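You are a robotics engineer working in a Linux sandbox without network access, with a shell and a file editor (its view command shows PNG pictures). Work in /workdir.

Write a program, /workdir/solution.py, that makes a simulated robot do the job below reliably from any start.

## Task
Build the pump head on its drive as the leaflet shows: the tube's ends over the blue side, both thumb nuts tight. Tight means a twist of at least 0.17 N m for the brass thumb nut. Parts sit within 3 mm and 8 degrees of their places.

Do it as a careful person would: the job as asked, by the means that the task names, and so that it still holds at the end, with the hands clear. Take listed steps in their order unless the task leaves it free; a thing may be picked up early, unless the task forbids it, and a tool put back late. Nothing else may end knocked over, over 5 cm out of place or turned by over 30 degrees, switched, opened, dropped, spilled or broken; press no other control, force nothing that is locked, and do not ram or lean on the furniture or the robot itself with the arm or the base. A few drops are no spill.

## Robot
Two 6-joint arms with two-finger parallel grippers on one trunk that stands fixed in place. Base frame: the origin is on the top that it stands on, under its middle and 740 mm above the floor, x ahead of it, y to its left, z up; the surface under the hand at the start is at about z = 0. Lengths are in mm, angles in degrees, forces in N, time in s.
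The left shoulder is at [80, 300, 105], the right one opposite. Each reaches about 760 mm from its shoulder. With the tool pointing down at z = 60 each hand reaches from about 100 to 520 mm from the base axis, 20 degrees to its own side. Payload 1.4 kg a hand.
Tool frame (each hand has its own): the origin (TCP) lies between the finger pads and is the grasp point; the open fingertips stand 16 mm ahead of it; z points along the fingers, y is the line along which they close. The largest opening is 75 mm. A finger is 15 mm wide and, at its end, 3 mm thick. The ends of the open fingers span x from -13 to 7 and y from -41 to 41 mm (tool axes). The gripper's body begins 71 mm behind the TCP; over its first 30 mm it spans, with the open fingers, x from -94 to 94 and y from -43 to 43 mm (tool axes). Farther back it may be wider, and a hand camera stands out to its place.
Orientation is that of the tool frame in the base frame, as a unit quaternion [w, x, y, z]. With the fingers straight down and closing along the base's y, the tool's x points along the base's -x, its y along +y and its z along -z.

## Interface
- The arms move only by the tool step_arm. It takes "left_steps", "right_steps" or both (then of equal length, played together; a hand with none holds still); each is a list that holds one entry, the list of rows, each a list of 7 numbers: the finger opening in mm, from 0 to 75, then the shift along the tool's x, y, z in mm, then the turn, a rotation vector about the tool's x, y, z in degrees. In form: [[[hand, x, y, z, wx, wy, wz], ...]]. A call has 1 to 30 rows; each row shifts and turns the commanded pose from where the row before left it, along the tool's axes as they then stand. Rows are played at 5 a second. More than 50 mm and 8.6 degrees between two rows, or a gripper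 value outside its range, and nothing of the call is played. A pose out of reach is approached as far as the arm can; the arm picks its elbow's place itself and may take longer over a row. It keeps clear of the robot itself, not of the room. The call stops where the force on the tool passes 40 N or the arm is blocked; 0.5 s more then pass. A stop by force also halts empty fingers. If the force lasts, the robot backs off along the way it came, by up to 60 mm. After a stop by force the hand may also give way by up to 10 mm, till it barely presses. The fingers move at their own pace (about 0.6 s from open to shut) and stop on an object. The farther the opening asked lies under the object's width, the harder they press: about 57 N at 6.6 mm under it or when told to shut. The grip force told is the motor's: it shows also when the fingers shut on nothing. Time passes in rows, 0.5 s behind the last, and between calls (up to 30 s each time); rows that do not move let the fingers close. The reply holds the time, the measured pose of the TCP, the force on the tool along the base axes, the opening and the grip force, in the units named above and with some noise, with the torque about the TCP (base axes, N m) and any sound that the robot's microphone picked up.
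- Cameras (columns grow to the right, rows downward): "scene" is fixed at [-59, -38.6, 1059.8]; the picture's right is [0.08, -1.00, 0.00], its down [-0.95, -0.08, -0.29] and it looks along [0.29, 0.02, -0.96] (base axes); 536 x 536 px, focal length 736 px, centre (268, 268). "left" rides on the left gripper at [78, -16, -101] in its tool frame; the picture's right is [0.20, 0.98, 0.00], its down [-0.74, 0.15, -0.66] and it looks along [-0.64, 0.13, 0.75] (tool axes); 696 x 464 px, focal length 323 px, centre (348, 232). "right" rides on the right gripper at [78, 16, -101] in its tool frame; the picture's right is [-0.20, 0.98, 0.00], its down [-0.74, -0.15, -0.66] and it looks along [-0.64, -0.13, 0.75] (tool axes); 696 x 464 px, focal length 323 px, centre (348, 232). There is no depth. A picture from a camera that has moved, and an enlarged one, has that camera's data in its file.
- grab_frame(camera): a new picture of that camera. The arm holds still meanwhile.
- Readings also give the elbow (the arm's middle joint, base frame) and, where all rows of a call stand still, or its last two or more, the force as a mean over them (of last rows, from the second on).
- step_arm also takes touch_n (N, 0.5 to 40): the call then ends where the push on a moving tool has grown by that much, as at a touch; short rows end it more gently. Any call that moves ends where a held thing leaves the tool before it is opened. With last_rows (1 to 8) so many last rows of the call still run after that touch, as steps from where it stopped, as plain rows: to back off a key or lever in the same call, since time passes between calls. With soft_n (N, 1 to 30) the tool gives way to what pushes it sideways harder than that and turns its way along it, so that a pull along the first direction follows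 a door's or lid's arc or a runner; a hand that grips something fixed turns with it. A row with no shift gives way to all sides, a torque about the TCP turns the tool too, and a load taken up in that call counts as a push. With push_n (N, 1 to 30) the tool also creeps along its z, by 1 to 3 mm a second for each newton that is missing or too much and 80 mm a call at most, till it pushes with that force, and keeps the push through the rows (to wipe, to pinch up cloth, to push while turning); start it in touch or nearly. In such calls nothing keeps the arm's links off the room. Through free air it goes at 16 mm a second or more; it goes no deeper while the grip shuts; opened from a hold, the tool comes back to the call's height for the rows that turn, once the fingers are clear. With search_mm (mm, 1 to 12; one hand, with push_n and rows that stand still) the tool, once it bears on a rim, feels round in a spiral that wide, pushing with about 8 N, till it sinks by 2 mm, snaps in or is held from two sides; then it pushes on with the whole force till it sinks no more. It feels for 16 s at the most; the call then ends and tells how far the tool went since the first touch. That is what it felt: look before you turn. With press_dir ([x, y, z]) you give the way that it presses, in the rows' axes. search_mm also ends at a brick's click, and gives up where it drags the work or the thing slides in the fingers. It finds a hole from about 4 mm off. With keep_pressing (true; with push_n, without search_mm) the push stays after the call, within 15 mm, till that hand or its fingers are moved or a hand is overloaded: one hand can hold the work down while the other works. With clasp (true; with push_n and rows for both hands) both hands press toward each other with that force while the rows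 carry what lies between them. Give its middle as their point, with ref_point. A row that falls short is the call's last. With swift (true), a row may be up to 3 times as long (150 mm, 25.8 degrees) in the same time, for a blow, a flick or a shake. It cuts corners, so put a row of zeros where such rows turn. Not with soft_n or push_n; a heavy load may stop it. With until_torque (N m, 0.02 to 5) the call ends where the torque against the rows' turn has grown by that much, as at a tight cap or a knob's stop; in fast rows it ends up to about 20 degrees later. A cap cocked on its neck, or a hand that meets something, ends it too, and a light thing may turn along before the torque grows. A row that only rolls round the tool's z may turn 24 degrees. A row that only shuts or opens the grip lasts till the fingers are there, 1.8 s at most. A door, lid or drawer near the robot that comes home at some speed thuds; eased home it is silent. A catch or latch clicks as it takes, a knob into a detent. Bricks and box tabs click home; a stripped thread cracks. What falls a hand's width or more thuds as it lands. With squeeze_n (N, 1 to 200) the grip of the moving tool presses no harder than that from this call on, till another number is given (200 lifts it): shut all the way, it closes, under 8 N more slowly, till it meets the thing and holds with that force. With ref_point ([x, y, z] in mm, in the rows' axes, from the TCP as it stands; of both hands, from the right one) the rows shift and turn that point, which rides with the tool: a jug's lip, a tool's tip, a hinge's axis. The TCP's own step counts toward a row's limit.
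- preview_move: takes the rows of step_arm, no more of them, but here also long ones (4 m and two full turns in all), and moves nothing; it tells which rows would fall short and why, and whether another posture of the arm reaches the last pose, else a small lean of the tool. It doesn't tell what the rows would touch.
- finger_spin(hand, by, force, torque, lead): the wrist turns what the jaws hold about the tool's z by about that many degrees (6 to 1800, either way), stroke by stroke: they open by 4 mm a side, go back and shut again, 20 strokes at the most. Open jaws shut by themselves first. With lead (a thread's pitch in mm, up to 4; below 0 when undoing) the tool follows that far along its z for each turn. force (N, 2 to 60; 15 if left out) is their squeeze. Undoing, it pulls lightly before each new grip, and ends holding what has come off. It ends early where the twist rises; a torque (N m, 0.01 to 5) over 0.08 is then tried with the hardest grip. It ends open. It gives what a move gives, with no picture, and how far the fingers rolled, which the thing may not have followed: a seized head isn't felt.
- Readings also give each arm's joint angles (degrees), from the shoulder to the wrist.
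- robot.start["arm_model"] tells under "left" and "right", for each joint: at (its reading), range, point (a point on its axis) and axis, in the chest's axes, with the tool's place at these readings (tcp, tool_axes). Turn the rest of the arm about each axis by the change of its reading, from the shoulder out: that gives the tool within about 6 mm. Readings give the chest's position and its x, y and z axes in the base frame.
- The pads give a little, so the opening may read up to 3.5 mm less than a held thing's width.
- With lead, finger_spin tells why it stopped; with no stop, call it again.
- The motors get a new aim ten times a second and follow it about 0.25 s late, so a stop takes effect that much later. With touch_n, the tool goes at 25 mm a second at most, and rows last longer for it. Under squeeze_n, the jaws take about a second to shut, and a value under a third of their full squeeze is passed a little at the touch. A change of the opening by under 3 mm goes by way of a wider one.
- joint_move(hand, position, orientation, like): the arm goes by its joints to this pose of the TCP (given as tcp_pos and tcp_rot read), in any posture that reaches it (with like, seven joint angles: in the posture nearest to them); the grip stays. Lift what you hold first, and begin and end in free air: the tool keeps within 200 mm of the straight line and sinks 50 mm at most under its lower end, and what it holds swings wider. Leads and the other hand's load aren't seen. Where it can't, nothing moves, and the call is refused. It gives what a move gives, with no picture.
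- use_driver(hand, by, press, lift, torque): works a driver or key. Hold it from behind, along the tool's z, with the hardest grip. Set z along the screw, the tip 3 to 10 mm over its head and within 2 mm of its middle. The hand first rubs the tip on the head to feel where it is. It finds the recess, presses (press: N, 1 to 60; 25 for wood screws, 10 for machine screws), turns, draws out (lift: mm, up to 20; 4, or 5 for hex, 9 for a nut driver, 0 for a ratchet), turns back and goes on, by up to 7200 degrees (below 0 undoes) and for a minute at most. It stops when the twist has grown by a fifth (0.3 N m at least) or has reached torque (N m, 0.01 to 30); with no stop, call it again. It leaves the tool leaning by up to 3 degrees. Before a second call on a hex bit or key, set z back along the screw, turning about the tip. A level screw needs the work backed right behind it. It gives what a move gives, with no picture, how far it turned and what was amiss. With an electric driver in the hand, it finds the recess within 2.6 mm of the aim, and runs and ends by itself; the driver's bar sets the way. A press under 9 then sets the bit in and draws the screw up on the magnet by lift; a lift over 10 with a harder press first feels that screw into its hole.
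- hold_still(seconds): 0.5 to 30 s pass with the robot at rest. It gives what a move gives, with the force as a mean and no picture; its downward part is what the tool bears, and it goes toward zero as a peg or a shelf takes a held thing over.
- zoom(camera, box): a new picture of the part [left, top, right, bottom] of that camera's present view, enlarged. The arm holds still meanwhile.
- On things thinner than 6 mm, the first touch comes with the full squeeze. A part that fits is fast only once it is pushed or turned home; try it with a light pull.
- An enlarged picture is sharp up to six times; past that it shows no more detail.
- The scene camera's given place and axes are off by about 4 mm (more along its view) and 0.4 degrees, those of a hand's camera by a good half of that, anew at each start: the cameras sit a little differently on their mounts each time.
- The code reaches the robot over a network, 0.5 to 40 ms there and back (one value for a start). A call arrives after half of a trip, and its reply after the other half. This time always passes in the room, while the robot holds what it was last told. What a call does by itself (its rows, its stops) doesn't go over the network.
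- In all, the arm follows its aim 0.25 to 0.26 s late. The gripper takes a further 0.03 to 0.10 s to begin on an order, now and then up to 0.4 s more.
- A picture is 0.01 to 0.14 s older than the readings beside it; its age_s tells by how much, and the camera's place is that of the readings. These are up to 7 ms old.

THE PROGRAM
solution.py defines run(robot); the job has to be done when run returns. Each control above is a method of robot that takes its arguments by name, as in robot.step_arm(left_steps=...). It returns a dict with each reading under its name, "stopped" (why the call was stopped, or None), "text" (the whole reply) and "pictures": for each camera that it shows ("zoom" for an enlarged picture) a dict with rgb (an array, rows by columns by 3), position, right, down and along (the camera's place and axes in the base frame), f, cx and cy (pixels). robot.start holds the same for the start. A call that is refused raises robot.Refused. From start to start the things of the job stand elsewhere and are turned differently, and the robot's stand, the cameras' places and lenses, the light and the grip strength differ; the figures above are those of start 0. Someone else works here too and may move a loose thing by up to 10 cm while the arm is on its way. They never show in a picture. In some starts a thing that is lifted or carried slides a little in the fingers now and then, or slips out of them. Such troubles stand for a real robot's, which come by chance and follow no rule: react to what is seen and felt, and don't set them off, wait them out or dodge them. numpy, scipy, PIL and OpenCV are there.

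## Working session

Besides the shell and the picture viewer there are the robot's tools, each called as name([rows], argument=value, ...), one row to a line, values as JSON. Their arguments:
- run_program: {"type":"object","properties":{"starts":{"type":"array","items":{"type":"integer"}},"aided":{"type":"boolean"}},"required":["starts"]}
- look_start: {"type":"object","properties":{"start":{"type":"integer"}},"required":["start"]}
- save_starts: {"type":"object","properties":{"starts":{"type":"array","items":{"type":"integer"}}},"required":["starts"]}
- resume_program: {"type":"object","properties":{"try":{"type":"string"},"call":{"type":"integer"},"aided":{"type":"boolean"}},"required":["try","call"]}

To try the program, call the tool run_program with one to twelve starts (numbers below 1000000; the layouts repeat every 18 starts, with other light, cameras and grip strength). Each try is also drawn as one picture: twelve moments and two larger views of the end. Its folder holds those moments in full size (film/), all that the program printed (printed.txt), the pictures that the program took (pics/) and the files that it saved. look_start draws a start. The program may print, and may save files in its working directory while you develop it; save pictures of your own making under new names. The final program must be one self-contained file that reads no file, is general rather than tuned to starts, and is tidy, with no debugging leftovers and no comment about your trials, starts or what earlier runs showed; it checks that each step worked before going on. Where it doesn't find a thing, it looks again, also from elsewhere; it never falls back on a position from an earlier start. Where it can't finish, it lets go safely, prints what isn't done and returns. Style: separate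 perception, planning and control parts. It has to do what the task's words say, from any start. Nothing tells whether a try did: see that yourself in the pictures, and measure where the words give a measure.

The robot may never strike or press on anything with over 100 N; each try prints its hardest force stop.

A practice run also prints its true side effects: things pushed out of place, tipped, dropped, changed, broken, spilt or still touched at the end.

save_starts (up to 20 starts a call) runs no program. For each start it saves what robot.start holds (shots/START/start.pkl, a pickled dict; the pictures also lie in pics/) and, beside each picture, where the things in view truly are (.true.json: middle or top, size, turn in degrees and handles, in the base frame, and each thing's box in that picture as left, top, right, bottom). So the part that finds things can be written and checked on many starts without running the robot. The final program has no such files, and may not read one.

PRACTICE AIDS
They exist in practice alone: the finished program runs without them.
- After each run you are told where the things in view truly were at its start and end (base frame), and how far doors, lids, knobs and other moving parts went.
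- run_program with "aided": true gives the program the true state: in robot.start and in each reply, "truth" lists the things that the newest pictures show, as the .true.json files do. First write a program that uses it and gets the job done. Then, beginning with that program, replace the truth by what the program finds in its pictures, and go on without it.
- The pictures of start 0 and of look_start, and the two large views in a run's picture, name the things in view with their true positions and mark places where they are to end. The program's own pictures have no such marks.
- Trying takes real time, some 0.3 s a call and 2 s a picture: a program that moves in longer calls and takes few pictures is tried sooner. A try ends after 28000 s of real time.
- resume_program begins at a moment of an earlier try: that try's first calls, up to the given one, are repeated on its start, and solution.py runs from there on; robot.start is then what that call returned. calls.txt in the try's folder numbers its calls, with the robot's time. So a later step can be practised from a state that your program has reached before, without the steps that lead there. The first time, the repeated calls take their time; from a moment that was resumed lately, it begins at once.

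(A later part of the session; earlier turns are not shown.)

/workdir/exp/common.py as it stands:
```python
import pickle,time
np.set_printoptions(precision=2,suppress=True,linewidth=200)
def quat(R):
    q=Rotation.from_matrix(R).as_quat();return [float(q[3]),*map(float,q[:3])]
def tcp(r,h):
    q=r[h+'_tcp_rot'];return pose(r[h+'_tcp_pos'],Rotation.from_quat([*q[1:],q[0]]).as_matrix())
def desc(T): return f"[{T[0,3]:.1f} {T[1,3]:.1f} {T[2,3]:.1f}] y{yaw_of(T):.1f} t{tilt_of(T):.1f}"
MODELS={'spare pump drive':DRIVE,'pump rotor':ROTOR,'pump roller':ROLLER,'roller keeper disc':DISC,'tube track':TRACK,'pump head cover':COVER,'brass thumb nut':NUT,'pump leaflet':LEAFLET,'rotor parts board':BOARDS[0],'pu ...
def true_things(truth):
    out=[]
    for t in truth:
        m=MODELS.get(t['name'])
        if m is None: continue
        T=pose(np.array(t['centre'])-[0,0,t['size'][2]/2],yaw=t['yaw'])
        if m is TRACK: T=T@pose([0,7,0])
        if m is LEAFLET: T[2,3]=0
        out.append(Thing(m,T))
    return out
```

```bash
cd /workdir; awk '$1>=222 && $1<=243' runs/040_start129/trace.txt | grep -v "refine\|hunt\|bias" | cut -c1-170 | sed 's/   */ /g' | head -24; echo; awk '$1>=215 && $1<=226' runs/040_start146/trace.txt | grep -v "choose\|refine" | cut -c1-150 | sed 's/   */ /g' | tail -12; echo; awk '$1>=486 && $1<=497' runs/040_start120/trace.txt | grep -v "choose.*inf" | cut -c1-150 | sed 's/   */ /g' | tail -28 | grep -v "refine nut s0.[2-5]"
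```

```text
 224 294s r see_held -> hold [10.5 38.43 38.97] axis [-19.28 -0.4 -53.96] width 12.8
 224 294s r see_work -> [0.7 -0.3 31.2] y0.0 t1.9 lag [ 0.16 0.21 -0.62 -0.39 0.12 0.1 ] F [-1.6, -2.7, -1.9] T [-0.04, -0.02, 0.0]
 224 294s r sink ([315.3 86.1 53.8] y-86.0 t0.2)
 225 297s r slide -> miss [-0.93 0.25 7.36] F [0.5, -0.1, 5.3] T [-0.09, 0.24, 0.04]
 226 299s r slide -> miss [-0.39 0.39 -6.96] F [-1.4, -1.7, -3.2] T [-0.01, -0.06, -0.01]
 227 301s r slide -> miss [-4.6 -1.09 7.4 ] F [0.3, 1.0, 7.4] T [0.05, 0.02, -0.04]
 228 303s r slide -> miss [-4.18 -1.08 -8.85] F [-2.6, -1.8, -2.8] T [0.03, -0.09, -0.02]
 229 306s r slide -> miss [-0.73 0.24 7.14] F [1.6, 0.3, 7.1] T [-0.01, 0.14, 0.01]
 230 308s r slide -> miss [-0.29 0.49 -7.05] F [-2.1, -2.2, -1.7] T [0.01, -0.02, 0.04]
 231 310s r slide -> miss [-8.19 -1.39 7.41] F [0.0, -0.1, 7.8] T [0.08, -0.02, -0.05]
 232 312s r slide -> miss [-7.97 -1.37 -9.29] F [-3.8, -2.0, -2.4] T [-0.01, -0.06, -0.05]
 233 315s r slide -> miss [2.57 0.23 7.03] F [1.9, 0.4, 6.2] T [-0.08, 0.24, 0.03]
 234 317s r slide -> miss [ 2.09 0.4 -6.74] F [-1.1, -2.0, -2.4] T [0.0, -0.03, 0.03]
 235 319s r slide -> miss [-3.12 -0.74 7.53] F [1.0, 0.5, 7.2] T [0.01, 0.1, 0.0]
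 236 321s r slide -> miss [-3.28 -0.38 -5.75] F [-2.8, -2.5, -1.1] T [-0.02, -0.05, 0.01]
 237 323s r slide -> miss [-1.05 0.66 6.89] F [1.8, 0.5, 7.7] T [-0.03, 0.22, 0.07]
 238 325s r slide -> miss [-0.88 -0.49 -6.18] F [-1.7, -3.4, -2.0] T [0.01, -0.04, -0.01]
 238 325s r release ()
 241 329s r slide -> miss [-1.96 -2.33 3.63] F [0.9, -0.6, -0.1] T [0.0, 0.0, 0.03]
 243 329s r see_placed -> track[0.5 0.1 66.6] y0.1 t2.2
 243 329s SETBACK in insert the track does not sit right
 243 329s recover ()
 243 329s l get_clear ()

 221 291s r settle -> miss [-0.3 -1.14 4.68] rot [ 0.11 -0.27 -0.04]
 224 294s r see_drive -> bias [-1.12 -0.41 1.65 -0.86 0.03 0.35 -2.21 -5.03 -3.65]
 225 294s hunt track s0.72 v0.7 pic225 moved [ 0.3 -0. 0.7 -0.9 -0.1 0.1]
 225 294s r see_held -> hold [16.18 39.13 39.25] axis [-28. -1.61 -49.97] width 12.2
 225 294s r see_work -> [-0.6 -1.0 44.8] y0.9 t0.6 lag [ 0.11 1.4 1.6 -0.96 0.17 0.15] F [-3.5, -6.3, 1.4] T [0.08, -0.09, -0.01]
 226 296s r slide -> miss [ 0.92 2.02 -16.18] F [1.0, 3.0, 0.1] T [-0.04, 0.03, -0.03]
 226 296s SETBACK in settle a pose is out of reach
 226 296s recover ()
 226 296s l get_clear ()

 493 795s hunt nut s0.79 v0.2 pic493 moved [ 46.1 -15.6 21.4 41.8 8.5 -14.8]
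 493 795s hunt nut s0.61 v0.8 pic493 moved [ 44.3 -26.7 88.7 -0.9 16.4 1.1]
 493 795s hunt nut s0.71 v0.5 pic493 moved [-86.8 3.8 -27.2 112.3 -10.3 2.3]
 494 795s hunt nut s0.77 v0.4 pic494 moved [ 2.7 -2.3 11.4 2.2 -6.3 9.6]
 494 795s refine nut s0.16 v0.5 pic494 moved [-0.1 0. -1. 0.6 2.1 -0. ]
 494 795s refine nut s0.15 v0.5 pic494 moved [-0.7 0.8 0.5 -1.5 -0.6 0. ]
 494 795s refine nut s0.15 v0.5 pic494 moved [-2.3 -0.7 -0.7 0.3 -1.2 -1.6]
 494 795s refine nut s0.18 v0.4 pic494 moved [-0.1 0.1 -0.8 4.1 4.4 -0.3]
 494 795s hunt nut s0.63 v0.4 pic494 moved [12.8 -6.7 18.9 -4.6 -4.6 12.9]
 494 795s refine nut faces s0.77 v0.7 pic494 moved [-0. -0. 0. 0. -0. -0.]
 494 795s refine nut faces s0.36 v0.4 pic494 moved [ 0. -0. -0. 0. 0. -0.]
 494 795s match rotor board s0.79 v0.3 pic493 moved [ 2.7 -2.8 -1. -0.5 1.3 2.2]
 494 795s l see_loose -> nut[357.4 140.3 90.4] y1.4 t10.4
 494 795s choose -> 1.0 9.1 lean 20
 495 809s l slide -> miss [-0.75 0.4 -2.38] F [-2.3, 1.1, -2.0] T [0.01, 0.0, 0.06]
 496 810s l settle -> miss [-1.69 0.95 -1.34] rot [ 0.45 0.11 -0.09]
 497 810s refine nut s0.04 v1.0 pic497 moved [-0.3 -1. -0.3 -0. -0.1 0.8]
 497 810s refine nut s0.04 v1.0 pic497 moved [ 0.6 -0.7 0.5 -0.2 0. 0.2]
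 497 810s refine nut s0.05 v1.0 pic497 moved [-0.1 -0.5 1.1 0.2 0.2 -1.2]
 497 810s refine nut s0.04 v1.0 pic497 moved [-0.9 -0.4 0.1 -0. -0.2 -0.5]
 497 810s hunt nut s0.16 v1.0 pic497 moved [ 7.5 -5. 4.3 0.1 -0.7 7.4]
 497 810s SETBACK in pick the nut is not where it was
 497 810s recover ()
 497 810s l get_clear ()
```

```bash
cd /workdir; ls src; cat mk.sh; grep -n "def see_loose" -A60 src/m_worker.py
```

```text
a_geom.py
b_shapes.py
c_models.py
d_fit.py
e_find.py
f_camera.py
g_space.py
h_plan.py
k_arm.py
m_worker.py
z_job.py
#!/bin/bash
# usage: mk.sh [experiment files]  -> solution.py
cd /workdir
if [ $# -eq 0 ]; then cat src/*.py > solution.py; else cat src/*.py exp/common.py "$@" > solution.py; fi
python3 -c "import ast;ast.parse(open('solution.py').read())"
216:    def see_loose(self, part):
217-        """Finds a loose part from above it, and the things around it; the part's known height corrects the arm's."""
218-        model, view = part.model, self.camera.whole()
219-        seen = Thing(model, spot_loose(view, part, self.screens(part)))
220-        fit = fit_loose(self.camera.close_up(seen.corners, 8), model, seen.frame, self.screens(seen, part))
221-        seen.frame = seen.least_turned(fit.frame)
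222-        if fit.merit < 0.62 or any(thing.mounted and thing.repeats(seen) for thing in self.bench.things):
223-            raise self.bench.lose(part, false_alarms=1)
224-        shift = UP * np.clip(part.middle[2] - seen.middle[2], -10, 10)
225-        self.arm.correct(shifted(self.arm.tool, shift))
226-        part.frame, view.frame = shifted(seen.frame, shift), self.camera.frame
227-        self.see_around(part, view)
228-
229-    def see_around(self, part, view):
230-        for thing in self.bench.near(part.middle, 100, part):
231-            if thing.repeats(part) and not thing.mounted:
232-                self.bench.lose(thing)
233-            elif not thing.mounted and thing.model not in (DRIVE, LEAFLET):
234-                guesses = variants(thing.frame, view, (-3, 0, 3))
235-                fit = match(view, thing.model, guesses, 20, [6, 6, 3, 2, 2, 3], self.screens(thing))
236-                if fit.score > 0.65 and fit.share > 0.3:
237-                    thing.frame = fit.frame
238-
239-    def see_held(self, view=None):
240-        """Measures how the part lies in the hand."""
241-        part = self.held
242-        part.frame = self.arm.tool @ self.hold
243-        view = view or self.camera.close_up(part.corners, 10)
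244-        fit = self.see_near(part, [4, 4, 4, 4, 4, 5], 8, view) if self.holding else Fit(part.frame)
245-        if part.model is ROLLER and fit.score:
246-            fit = max(refine(view, ROLLER, centred(guess, self.arm.tool), [4, 0.03, 4, 0.1, 4, 5], 1.0, self.screens(part))
247-                      for guess in variants(fit.frame, view, depths=np.arange(-6, 7, 1.5)))
248-        if fit.score < 0.5:
249-            raise Setback(f"the {part.model.name} is not in the hand as it should be")
250-        part.frame, self.hold = fit.frame, inv(self.arm.tool) @ fit.frame
251-
252-    def see_work(self, seat, reach=4):
253-        """Measures the drive, the part in the hand and what will carry it; gives the part's pose in its seat."""
254-        self.see_drive(reach)
255-        carrier, view = seat.carrier, None
256-        if carrier.model is ROTOR:
257-            view = self.camera.close_up(np.vstack([self.held.corners, carrier.corners]), 4)
258-        self.see_held(view)
259-        if carrier.model is ROTOR:
260-            fit = self.see_near(carrier, [0.5, 0.5, 0.1, 0.1, 0.1, 3], view=view)
261-            carrier.frame = fit.frame if fit.score > 0.5 else carrier.frame
262-        return inv(seat.frame()) @ self.held.frame
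263-
264-    def see_placed(self, part):
265-        """Measures a part that has been let go on the drive."""
266-        self.see_drive(4)
267-        fit = self.see_near(part, [2, 2, 3, 3, 3, 5], 8)
268-        if fit.score < 0.5:
269-            raise self.bench.lose(part)
270-        part.frame = fit.frame
271-
272-    # -- taking and leaving
273-
274-    @property
275-    def holding(self):
276-        return self.held is not None and self.arm.width > self.grip.width - 6
```

```bash
cd /workdir; cat src/z_job.py; sed -n 1,215p src/m_worker.py
```

```text
# ---------------------------------------------------------------- control: the job

class Job:
    """Builds the pump head in the leaflet's order, and tries each step anew after a setback."""

    ATTEMPTS, LOOKS, DETOUR = 10, 16, 8.0

    def __init__(self, robot):
        self.bench = Bench()
        self.scene = Camera(robot, "scene")
        self.workers = left, right = [Worker(robot, hand, self.bench) for hand in HANDS]
        left.other, right.other = right, left
        self.dice = np.random.default_rng(0)

    # -- finding things

    def screens(self, worker=None, joints=None):
        """The robot as the scene camera sees it, or as a worker's camera does from a posture."""
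        screens = [(MAST, np.eye(4), 0.0), (ARM_BASES, np.eye(4), 0.0)]
        screens += [(arm_solid(w.arm.kinematics, w.arm.joints), np.eye(4), -15.0) for w in self.workers if w is not worker]
        return screens + ([(hand_solid(75), worker.arm.kinematics.forward(joints), 2.0)] if worker else [])

    def lookouts(self):
        """Ways of looking at the table, never twice the same, as a worker (none for the scene camera), a posture and a view."""
        yield None, None, self.scene.lens
        for worker in self.workers:
            space = worker.space(other_at=worker.PARKED)
            for joints in LOOKOUTS + self.dice.uniform(-1, 1, LOOKOUTS.shape) * [8, 0, 0, 0, 0, 4]:
                tool = worker.arm.kinematics.forward(joints)
                if space.clearance(tool, 75)[0] > 25 and body_gap(worker.arm.kinematics, joints) > 15:
                    yield worker, joints, worker.camera.lens_at(tool @ worker.camera.mount)

    def search(self, counts, looks):
        """Looks over the table, each time from where most is left to see, till so many things of each kind are known.

        Gives the doubtful things that were seen.
        """
        search, doubtful = Search(counts), []
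        for thing in self.bench.lost:
            search.suspect(thing, 80, 20000)
        for _ in range(looks):
            wanted = [model for model, count in counts.items() if len(self.bench.all(model)) < count]
            if not wanted:
                break
            tall = self.bench.tall
            worker, joints, _ = max(self.lookouts(), key=lambda way: search.gain(way[2], self.screens(*way[:2]) + tall, wanted))
            if worker:
                worker.other.park()
                worker.travel(joints, 75.0)
                if not worker.camera.mount_score:
                    worker.camera.calibrate()
            view, screens = (worker.camera if worker else self.scene).mosaic(), self.screens(worker, worker and worker.arm.joints)
            found, unsure = scan(view, self.bench.things, screens, self.bench.shunned)
            for thing in found:
                self.bench.add(thing)
            search.note(view, screens + self.bench.tall)
            for thing in unsure:
                if sum(thing.may_be(other, view) for other in doubtful + self.bench.shunned) < 2:
                    search.suspect(thing, 20, 500)
            doubtful += unsure
        return doubtful

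    def onlooker(self, thing):
        """The worker that can best look at a thing from above, as (cost, worker)."""
        return min(((worker.planner(thing).overlook()[0], worker) for worker in self.workers), key=first)

    def search_drive(self, model):
        for _ in range(2):
            if not self.bench.loose(model):
                worker = self.onlooker(self.bench.drive)[1]
                worker.other.park()
                worker.see_fallen(model)

    def find(self, model):
        """The loose things of a kind. If none is known they are looked for, and at last the likeliest is taken on trust."""
        bench = self.bench
        fallen = [thing for thing in bench.lost if thing.model is model and model is not DRIVE]
        if any(bench.drive.distance(thing.middle * [1, 1, 0]) < 30 for thing in fallen):
            self.search_drive(model)
        if not bench.loose(model):
            doubtful = [thing for thing in self.search({model: len(bench.all(model)) + 1}, self.LOOKS) if thing.model is model]
            if fallen:
                self.search_drive(model)
            if doubtful and not bench.loose(model):
                bench.add(bench.likeliest(doubtful))
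        if not bench.loose(model):
            raise Setback(f"no {model.name} can be found")
        return bench.loose(model)

    def locate_drive(self):
        """Measures the drive anew with the scene camera; a bare drive that is not nearby is looked for everywhere."""
        self.withdraw()
        drive, (model, track) = self.find(DRIVE)[0], self.bench.drive_looks
        view = self.scene.close_up(drive.corners, 110)
        poses = variants(drive.frame, view, range(-40, 41, 4))
        fit = examine(view, model, poses, 110, self.screens() + self.bench.screens(drive, *track))
        if fit.score > CLUES[DRIVE].sure:
            self.bench.move(drive, fit.frame)
        elif not any(thing.mounted for thing in self.bench.things):
            self.bench.lose(drive)
            self.find(DRIVE)

    # -- choosing

    def spots(self, part, workers):
        clutter = TableMap(self.scene.whole(), self.screens() + [part.screen]).clutter()
        space = workers[0].space(part, other_at=Worker.PARKED)
        return free_spots(space, part.model, [worker.arm.kinematics.base for worker in workers], clutter)

    @staticmethod
    def detour_cost(taker, builder, part, spot, seat):
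        """The cost of a part's way by a spot, which learns in which of its turns the builder can take the part on."""
        def builder_at(turn):
            return builder.planner(Thing(part.model, spot.frame(turn)), part)

        planner = taker.planner(part)
        if spot.lying:
            spot.onward += [builder_at(turn).choose(Spot(part.model, spot.place))[0] for turn in spot.turns]
            return planner.choose(spot)[0]
        rough = builder_at(0).onward_costs(spot, seat)
        spot.onward[rough >= rough.min() + 1.0] = np.inf
        cost, grasp = planner.choose(spot)
        return cost if grasp is None else cost + builder_at(spot.turns[planner.turn_for(spot, grasp)[0]]).choose(seat)[0]

    def detours(self, part, seat):
        """Ways of bringing a part to its seat by a free spot, as (cost, worker, part, spot)."""
        for taker, builder in itertools.product(self.workers, repeat=2):
            if reach_cost(taker.arm.kinematics, part.frame @ grip_for(part).grasps, 15).min() == np.inf:
                continue
            if seat.costs(builder.arm.kinematics, seat.tools(GRIPS[part.model].grasps)).min() == np.inf:
                continue
            for spot in self.spots(part, (taker, builder)):
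                if part.lying or not spot.lying:
                    yield self.detour_cost(taker, builder, part, spot, seat) + self.DETOUR, taker, part, spot

    def cheapest(self, seat):
        """The cheapest next move toward filling a seat, as a worker, a part and where it is to go; None if there is none."""
        parts = self.find(seat.model)
        plans = [(worker.planner(part).choose(seat)[0], worker, part, seat)
                 for part in parts if not part.lying for worker in self.workers]
        if min(map(first, plans), default=np.inf) > self.DETOUR + 6:
            plans += [plan for part in parts for plan in self.detours(part, seat)]
        cost, *plan = min(plans, key=first, default=[np.inf])
        return plan if cost < np.inf else None

    def inspect(self, part):
        cost, worker = self.onlooker(part)
        if cost < 25 and part in self.bench.things:
            self.call(worker)
            worker.go_over(part)
            worker.see_loose(part)

    def plan(self, seat):
        """The next move. Parts that seem out of reach are looked at closely before they are given up."""
        plan = self.cheapest(seat)
        if plan is None:
            for part in self.bench.loose(seat.model):
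                self.inspect(part)
            plan = self.cheapest(seat)
        if plan is None:
            for part in self.bench.loose(seat.model):
                self.bench.lose(part, false_alarms=2)
            raise Setback(f"the {seat.model.name} is out of reach")
        return plan

    # -- doing

    def call(self, worker):
        """Makes a worker ready: the other one out of the way, and its own bias known."""
        worker.other.park()
        if worker.drive_bias is None and worker.meet_drive() > 28:
            self.locate_drive()
            worker.meet_drive()
        worker.arm.kinematics.bias = worker.drive_bias

    def fetch(self, seat):
        """Gets a part for the seat into a hand that can put it there; gives that worker."""
        for _ in range(8):
            worker, part, place = self.plan(seat)
            self.call(worker)
            if worker.pick(part, place):
                if place is seat:
                    return worker
                worker.put_down([place])
        raise Setback(f"the {seat.model.name} cannot be brought to its seat")

    def mount(self, seat):
        self.fetch(seat).insert(seat)

    def fasten(self, thread):
        nuts = [nut for nut in self.bench.all(NUT) if nut.mounted and thread.centres(nut.frame)]
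        if not nuts:
            worker = self.fetch(thread)
            nuts = [worker.held]
            worker.start_nut(thread)
        worker = min(self.workers, key=lambda worker: worker.planner(nuts[0]).twisting_grasp(thread)[0])
        self.call(worker)
        worker.tighten(nuts[0], thread)

    def recover(self):
        """Frees the hands after a setback."""
        for worker in self.workers:
            worker.get_clear()
        for worker in self.workers:
            if worker.held is not None:
                worker.put_down(self.spots(worker.held, [worker]))

    def steps(self):
        """The leaflet's steps, each as a name, an action and a seat."""
        drive = self.bench.drive
        yield "rotor", self.mount, Seat(ROTOR, drive, (0, 0, DECK), 8)
        rotor = self.bench.all(ROTOR)[0]
        for pin in PINS:
            yield "rollers", self.mount, Seat(ROLLER, rotor, (*pin, 8), 23)
        yield "disc", self.mount, Seat(DISC, rotor, (0, 0, 24), 7)
        yield "track", self.mount, Seat(TRACK, drive, (0, 0, DECK), 46)
        yield "cover", self.mount, Seat(COVER, drive, (0, 0, DECK + 34), 12)
        for stud in STUDS + STUDS[:1]:
            yield "nuts", self.fasten, Thread(drive, stud)

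    def insist(self, action, *arguments, anew=True):
        """Does an action; after a setback frees the hands, takes its bearings anew and does it again."""
        for attempt in range(self.ATTEMPTS):
            try:
                if attempt:
                    self.recover()
                if attempt and anew:
                    self.locate_drive()
                    for worker in self.workers:
                        worker.drive_bias = None
                return action(*arguments)
            except Setback as setback:
                print(f"Setback: {setback}.")
                trouble = setback
        raise trouble

    def survey(self):
        for worker in self.workers:
            worker.arm.jump(worker.PARKED)
        self.search({LEAFLET: 1, DRIVE: 1, **{model: CLUES[model].count for model in PARTS}}, 7)
        self.find(DRIVE)

    def withdraw(self):
        for worker in self.workers:
            worker.park()

    def finish(self):
        self.recover()
        self.withdraw()

    def run(self):
        name = "survey"
        try:
            self.insist(self.survey)
            for name, action, seat in self.steps():
                self.insist(action, seat)
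        except Setback as setback:
            print(f"Not done: {name} and all after it, because {setback}.")
        try:
            self.insist(self.finish, anew=False)
        except Setback as setback:
            print(f"The hands are not parked, because {setback}.")


def run(robot):
    Job(robot).run()


# ---------------------------------------------------------------- control: an arm with its camera

class Bench:
    """What is known to be on the table, and what has gone missing."""

    def __init__(self):
        self.things, self.lost, self.not_there = [], [], []
        self.span = (-440, 440)

    def all(self, model):
        return [thing for thing in self.things if thing.model is model]

    def loose(self, model):
        return [thing for thing in self.all(model) if not thing.mounted]

    @property
    def drive(self):
        return self.all(DRIVE)[0]

    @property
    def drive_looks(self):
        """The model that the drive is followed by, and the mounted track if that is a part of it."""
        track = [thing for thing in self.all(TRACK) if thing.mounted]
        return DRIVE_WITH_TRACK if track else DRIVE, track

    @property
    def tall(self):
        """The screens of the things that can hide a whole part."""
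        return [thing.screen for thing in self.things if thing.model in (DRIVE, LEAFLET)]

    @property
    def shunned(self):
        """Things that were seen from afar more than once, but were not there on a close look."""
        return [thing for thing in self.not_there
                if sum(other.model is thing.model and other.distance(thing.middle) < 15 for other in self.not_there) > 1]

    def likeliest(self, doubtful):
        """Among doubtful things the one that was seen most often, and least often in vain."""
        return max(doubtful, key=lambda thing: sum(map(thing.repeats, doubtful)) / (1 + sum(map(thing.repeats, self.not_there))))

    def add(self, thing):
        """Takes note of a thing. There is room for a hand beside what was laid out, but less beside what has strayed."""
        earlier = [old for old in self.lost if old.model is thing.model]
        if earlier:
            self.lost.remove(earlier[0])
            self.move(earlier[0], thing.frame)
        self.things.append(earlier[0] if earlier else thing)
        ys, room = thing.corners[:, 1], 60 if earlier else 180
        self.span = min(self.span[0], int(ys.min()) - room), max(self.span[1], int(ys.max()) + room)

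    def move(self, thing, frame):
        """Gives a thing a new pose; the drive stands level on the table and takes along what is mounted."""
        if thing.model is DRIVE:
            frame = pose(frame[:3, 3] * [1, 1, 0], yaw=yaw_of(frame))
            for rider in self.things:
                rider.frame = frame @ inv(thing.frame) @ rider.frame if rider.mounted else rider.frame
        thing.frame = frame

    def lose(self, thing, false_alarms=0):
        """Strikes a thing off; one that may never have been there counts against its place as so many false alarms."""
        thing.mounted = False
        self.things.remove(thing)
        self.lost.append(thing)
        self.not_there += [Thing(thing.model, thing.frame)] * false_alarms
        return Setback(f"the {thing.model.name} is not where it was")

    def near(self, point, distance, *without):
        return [thing for thing in self.things if thing not in without and thing.distance(point, distance) < distance]

    def screens(self, thing, *without):
        """The things that may hide a part of this one."""
        return [other.screen for other in self.near(thing.middle, thing.model.radius + 70, thing, *without)
                if other.model not in BOARDS and other.corners[:, 2].max() > thing.frame[2, 3] + 2 and not other.repeats(thing)]


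class Worker:
    """One arm with its camera: looks at things, takes them and puts them in place."""

    PARKED = np.array([-8.0, -28.0, 100.0, 82.0, 90.0, 0.0])
    AROUND_NUT, TIGHT = 45.0, 0.27

    def __init__(self, robot, hand, bench):
        self.arm = Arm(robot, hand)
        self.camera = HandCamera(robot, self.arm)
        self.bench, self.other = bench, None
        self.held, self.hold, self.grip = None, None, None
        self.drive_bias, self.taken_at = None, None
        self.target, self.failures = None, []

    # -- moving about

    def space(self, *without, other_at=None):
        obstacles = [thing.obstacle for thing in self.bench.things if thing not in (self.held, *without)]
        other = arm_solid(self.other.arm.kinematics, self.other.arm.joints if other_at is None else other_at)
        return Space(self.arm.kinematics, obstacles + [(other, np.eye(4)), (fence(*self.bench.span), np.eye(4))])

    def planner(self, part, *without):
        space = self.space(part, *without, other_at=self.PARKED)
        return Planner(space, self.camera.mount[:3, 3], self.failures, part, self.grip if part is self.held else grip_for(part))

    @property
    def load(self):
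        return None if self.held is None else apply(self.hold, self.held.model.cloud)

    @property
    def load_radius(self):
        return 0.0 if self.held is None else self.held.model.radius

    def travel(self, joints, opening=None):
        width = self.arm.width if opening is None else max(opening, self.arm.width)
        tightness, stops = self.space().route(self.arm.joints, joints, width, self.load)
        if tightness > 0.6:
            raise Setback("there is no free way")
        self.arm.opening = self.arm.opening if opening is None else opening
        self.arm.follow(stops[1:])

    def hover(self, tool, heights, wanted, opening=None, sight=None):
        """Goes to the lowest of the heights over a tool pose at which the hand is clear, with a part in sight if given."""
        self.target, kinematics = tool, self.arm.kinematics
        tools = np.array([eased(kinematics, shifted(tool, UP * height), radius=self.load_radius) for height in heights])
        joints = kinematics.inverse(tools)
        gaps = np.minimum(self.space().clearance(tools, opening or self.arm.width, self.load), body_gap(kinematics, joints) + 15)
        merit = np.where(kinematics.margin(joints) > 0, np.minimum(gaps, wanted), -np.inf)
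        if sight is not None:
            merit -= [30 * max(self.planner(sight).hidden(frame) - 0.3, 0) for frame in tools]
        self.travel(self.arm.posture(tools[merit.argmax()]), opening)

    def go_over(self, thing):
        self.target = self.planner(thing).overlook()[1]
        self.travel(self.arm.posture(self.target), 75.0)

    def descend(self, tool):
        """Comes down to a tool pose, a little to the side where something tall stands close by."""
        space, heights = self.space(), np.linspace(10, max(self.arm.tool[2, 3] - tool[2, 3], 10), 8)

        def room(aside):
            return min(space.clearance([shifted(tool, aside + UP * z) for z in heights], self.arm.width).min(), 7)

        aside = max([np.zeros(3), *around(10, 0, count=8)], key=room)
        for stop in (aside + UP * heights[-1], aside) if aside.any() else ():
            self.arm.slide(eased(self.arm.kinematics, shifted(tool, stop), 0.0), 8.0)
        self.arm.slide(eased(self.arm.kinematics, tool, 0.0), 8.0)

    def park(self):
        self.target = None
        if np.abs(self.arm.joints - self.PARKED).max() > 5:
            self.travel(self.PARKED)

    def rise(self, height):
        self.arm.slide(eased(self.arm.kinematics, shifted(self.arm.tool, UP * height), radius=self.load_radius), 8.0)

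    def lift(self):
        """Rises off the table, and over the studs where the hand is at the drive."""
        tool, level = self.arm.tool, 35.0
        lowest = apply(tool, [[0, 0, 16]] if self.held is None else self.load)[:, 2].min()
        if any(drive.distance(tool[:3, 3] * [1, 1, 0] + UP * 20) < 5 for drive in self.bench.all(DRIVE)):
            level = STUD_TOP + 15
        if lowest < level:
            self.rise(max(level - lowest, 25))

    # -- looking

    def screens(self, thing, *without):
        if self.held is not None:
            self.held.frame = self.arm.tool @ self.hold
        return [self.arm.screen] + self.bench.screens(thing, *without)

    def see_drive(self, reach):
        """Corrects the arm by where its camera sees the drive; gives how far off that seemed."""
        drive, (model, track) = self.bench.drive, self.bench.drive_looks
        screens, spread = self.screens(drive, *track), [10, 10, 10, 5, 5, 5]
        view = self.camera.close_up(apply(drive.frame, block((-75, 75), (-60, 60), (DECK, STUD_TOP))), reach)
        fit = refine(view, model, drive.frame, spread, 3.0, screens) if reach <= 4 else Fit(drive.frame)
        if fit.score < 0.7:
            turns = range(-40, 41, 4) if reach > 50 else (-4, 0, 4)
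            guesses = variants(drive.frame, view, turns, (-14, -7, 0, 7, 14))
            fit = max(fit, hunt(view, model, guesses, max(reach, 12), spread, screens, 0.82 if reach > 20 else 0.68))
        offset = np.linalg.norm(offset_between(drive.frame, fit.frame, UP * DECK)[:2])
        if fit.score < (0.55 if offset < 8 else 0.66):
            if reach > 50:
                raise Setback("the drive is not where it was")
            return self.see_drive(45 if reach < 35 else 110)
        if offset > 20 and self.drive_bias is not None:
            raise Setback("the drive is not where it was")
        if offset > 55:
            self.bench.move(drive, fit.frame)
        self.arm.correct(drive.frame @ inv(fit.frame) @ self.arm.tool)
        self.drive_bias = self.arm.kinematics.bias
        return offset

    def meet_drive(self):
        """Looks at the drive from high above, to learn the arm's bias there; gives how far off the drive seemed."""
        self.arm.kinematics.bias, self.drive_bias = NO_BIAS, None
        self.go_over(self.bench.drive)
        self.camera.calibrate()
        offset = self.see_drive(40)
        self.see_drive(4)
        return offset

    def see_fallen(self, model):
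        """Looks for a part that has fallen onto the drive; the next such look is to be from elsewhere."""
        self.meet_drive()
        built = [self.bench.drive] + [thing for thing in self.bench.things if thing.mounted]
        view = self.camera.close_up(apply(built[0].frame, block((-75, 75), (-60, 60), (DECK, STUD_TOP + 15))), 10)
        for thing in find_fallen(view, model, built, [self.arm.screen]):
            self.bench.add(thing)
        self.failures.append(self.target)

    def see_near(self, thing, spread, reach=0.0, view=None):
        view = view or self.camera.close_up(thing.corners, 6 + reach / 2)
        fit = fit_near(view, thing.model, thing.frame, spread, reach, self.screens(thing))
        return Fit(thing.least_turned(fit.frame), fit.score, fit.share)
```

```bash
cd /workdir; sed -n 272,700p src/m_worker.py
```

```text
    # -- taking and leaving

    @property
    def holding(self):
        return self.held is not None and self.arm.width > self.grip.width - 6

    def pick(self, part, seat):
        """Takes a part for a seat; tells whether it did, for a close look may show that this needs another plan."""
        arm, near, costs, self.grip = self.arm, None, [], grip_for(part)
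        for _ in range(3):
            cost, grasp = self.planner(part).choose(seat, near)
            costs.append(cost)
            if grip_for(part) is not self.grip or cost >= costs[0] + 30:
                return False
            top = part.corners[:, 2].max() - apply(part.frame @ grasp, [0, 0, 16])[2]
            if near is not None and np.linalg.norm(rotvec(inv(near) @ part.frame @ grasp)) < 25:
                break
            near = part.frame @ grasp
            self.hover(near, top + np.array([26, 40, 60, 80, 110]), 20, self.grip.opening, part)
            self.see_loose(part)
        else:
            raise Setback(f"the {part.model.name} looks different from each side")
        self.target, ahead = part.frame @ grasp, UP * min(top + 4, 14)
        self.descend(shifted(self.target, UP * (top + 8)))
        arm.settle(shifted(self.target, ahead), 1.5, 0)
        fit = self.see_near(part, [4, 4, 4, 3, 3, 4], 6)
        if fit.score > 0.55 and fit.share > 0.2:
            part.frame = fit.frame
        elif self.planner(part).hidden(arm.tool) < 0.5:
            raise self.bench.lose(part, false_alarms=1)
        arm.settle(shifted(part.frame @ grasp, ahead), 0.7, 3)
        if arm.lower(part.frame @ grasp) > 4.5:
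            raise Setback(f"the fingers do not get down beside the {part.model.name}")
        arm.grip(0.0, squeeze_n=200)
        self.held, self.hold, self.taken_at = part, inv(arm.tool) @ part.frame, (arm.tool, part.frame)
        self.lift()
        self.see_held()
        return True

    def release(self):
        arm, part = self.arm, self.held
        part.frame = arm.tool @ self.hold
        arm.relax()
        arm.grip(self.grip.let_go)
        self.held = None
        self.rise(max(part.corners[:, 2].max() - apply(arm.tool, [0, 0, 16])[2], 0) + 25)

    def leave(self, tool, frame):
        """Sets the held part down with the tool at a pose; the part comes to rest at the frame."""
        arm, part = self.arm, self.held
        self.hover(tool, (30, 45, 65), 20)
        arm.slide(eased(arm.kinematics, shifted(tool, UP * 12), 0.0, self.load_radius), 8.0)
        arm.slide(shifted(tool, UP * -5), 3.0)
        self.release()
        part.frame = frame

    def put_down(self, spots):
        """Leaves the held part on the best of the spots, or where it was taken if none is in reach."""
        grasp, planner = inv(self.hold), self.planner(self.held)
        options = [(*planner.turn_for(spot, grasp)[::-1], spot) for spot in spots]
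        cost, turn, spot = min(options, key=first, default=(np.inf, None, None))
        if cost == np.inf:
            return self.leave(*self.taken_at)
        return self.leave(spot.tools(grasp[None])[0, turn], spot.frame(spot.turns[turn]))

    def get_clear(self):
        """Stops pressing and rises after a setback; a part that has left the hand counts as lost."""
        arm = self.arm
        if self.target is not None:
            self.failures.append(self.target)
        self.target = None
        arm.relax()
        if not self.holding:
            if self.held in self.bench.things:
                self.held.frame = arm.tool @ self.hold
                self.bench.lose(self.held)
            self.held = None
            arm.grip(min(arm.width + 10, 75.0) if arm.opening == 0 else arm.opening)
        self.lift()

    # -- building

    def enter(self, seat):
        """Brings the held part over its seat and a little way onto it; gives the part's pose once home."""
        arm, part = self.arm, self.held
        arm.kinematics.bias = self.drive_bias

        def tool_at(height):
            return shifted(seat.frame(seat.turns[turn]), UP * height) @ inv(self.hold)

        def line_up(tolerance, tries):
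            arm.settle(tool_at(seat.entry + 4), tolerance, tries, self.hold[:3, 3], part.model.radius * (part.model.period > 20))

        for _ in range(3):
            turn, cost = self.planner(part).turn_for(seat, inv(self.hold))
            if cost == np.inf:
                raise Setback(f"the {part.model.name} cannot be brought to its seat as it is held")
            self.hover(tool_at(STUD_TOP - seat.frame()[2, 3]), (20, 35), 15)
            self.see_work(seat, 15)
            if arm.kinematics.margin(arm.kinematics.inverse(tool_at(seat.entry + 4))) > 0.5:
                break
        arm.slide(eased(arm.kinematics, tool_at(seat.entry + 10), 0.0, part.model.radius), 8.0)
        for _ in range(5):
            line_up(0.8, 2)
            self.see_work(seat)
            line_up(0.35, 6)
            arm.dip(apply(inv(seat.frame()) @ arm.tool, self.hold[:3, 3])[2] - seat.entry + 7)
            if seat.entered(self.see_work(seat)):
                return seat.frame(seat.turns[turn])
            self.rise(16)
        raise Setback(f"the {part.model.name} does not go onto its seat")

    def sink(self, home):
        """Lowers the held part from its entry to its home.

        The track's tube may catch on the edge of a roller, where pressing only wedges it; so a track that stays high
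        is lifted and brought down again a little to the side.
        """
        arm, drop = self.arm, self.grip.drop
        if not drop and self.held.frame[2, 3] - home[2, 3] < 1:
            return
        for aside in (0, 6, 0, 10, -4, 4, 0):
            goal = home @ pose([0, aside, drop - 1.5]) @ inv(self.hold)
            arm.slide(goal, 3.0)
            if not drop or (inv(home) @ arm.tool @ self.hold)[2, 3] < drop + 2.8:
                return
            arm.slide(shifted(goal, UP * 22), 4.0)

    def insert(self, seat):
        """Puts the held part into its seat and checks that it sits there."""
        part, home = self.held, self.enter(seat)
        self.sink(home)
        self.release()
        part.frame = home
        self.see_placed(part)
        if not seat.holds(part.frame):
            raise Setback(f"the {part.model.name} does not sit right")
        part.mounted = True

    def twist(self, nut, tools, squeeze, torque):
        """Turns a nut through the tool poses, lets go and turns back; tells whether the torque ended the stroke."""
        arm = self.arm
        rows = [arm.posture(tool) + arm.lag for tool in tools]
        arm.grip(0.0, squeeze_n=squeeze)
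        stopped = arm.play(rows[1:] + rows[-1:], until_torque=torque)
        reached = np.argmin([np.abs(row - arm.joints).max() for row in rows])
        arm.play([arm.joints] * 2, [0.0, self.AROUND_NUT])
        self.held, nut.mounted = None, True
        arm.follow(rows[reached::-1])
        return "torque" in (stopped or "")

    def start_nut(self, thread):
        """Sets the held nut on its stud and gives it a first turn."""
        nut = self.held
        self.enter(thread)
        self.twist(nut, self.planner(nut).stroke(thread, self.arm.kinematics.forward(self.arm.aim - self.arm.lag)), 35, 0.15)
        self.rise(25)

    def tighten(self, nut, thread):
        """Runs a nut down stroke by stroke, then turns it with the hardest grip till the twist stops it twice."""
        arm, planner = self.arm, self.planner(nut)
        grasp = planner.twisting_grasp(thread)[1]

        def start():
            return shifted(thread.frame(), UP * np.clip(nut.frame[2, 3] - thread.frame()[2, 3], -1, 6)) @ grasp

        arm.kinematics.bias = self.drive_bias
        self.hover(start(), (30, 45), 12, self.AROUND_NUT)
        self.see_drive(10)
        arm.slide(start(), 5.0)
        stops, turned_by = 0, 0.0
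        for count in itertools.count():
            if count % 3 == 0 or stops:
                self.see_placed(nut)
                if not thread.centres(nut.frame):
                    nut.mounted = False
                    raise Setback("a nut is not on its stud")
            arm.settle(start(), 1.3, 1)
            tools = planner.stroke(thread, start(), 2.5 if stops else thread.STEP)
            stopped = self.twist(nut, tools, *((200, self.TIGHT) if stops else (35, 0.15)))
            stops = stops + 1 if stopped else 0
            turned_by += thread.STEP * len(tools)
            if stops == 3 or turned_by > 4500:
                break
        self.see_placed(nut)
        self.rise(30)
        if stops < 3 or not thread.holds(nut.frame):
            raise Setback("a nut does not come tight")
```

```bash
cd /workdir; ./mk.sh; wc -l solution.py; grep -n "open(\|pickle\|truth\|imwrite\|savez\|\.save(" solution.py; grep -n "print(" solution.py; grep -n "^import\|^from" solution.py; cp solution.py tmp/final_candidate.py
```

```text
2433 solution.py
2400:                print(f"Setback: {setback}.")
2425:            print(f"Not done: {name} and all after it, because {setback}.")
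2429:            print(f"The hands are not parked, because {setback}.")
7:import copy
8:import functools
9:import itertools
10:import math
12:import cv2
13:import numpy as np
14:from scipy.spatial import ConvexHull, KDTree
15:from scipy.spatial.transform import Rotation
```

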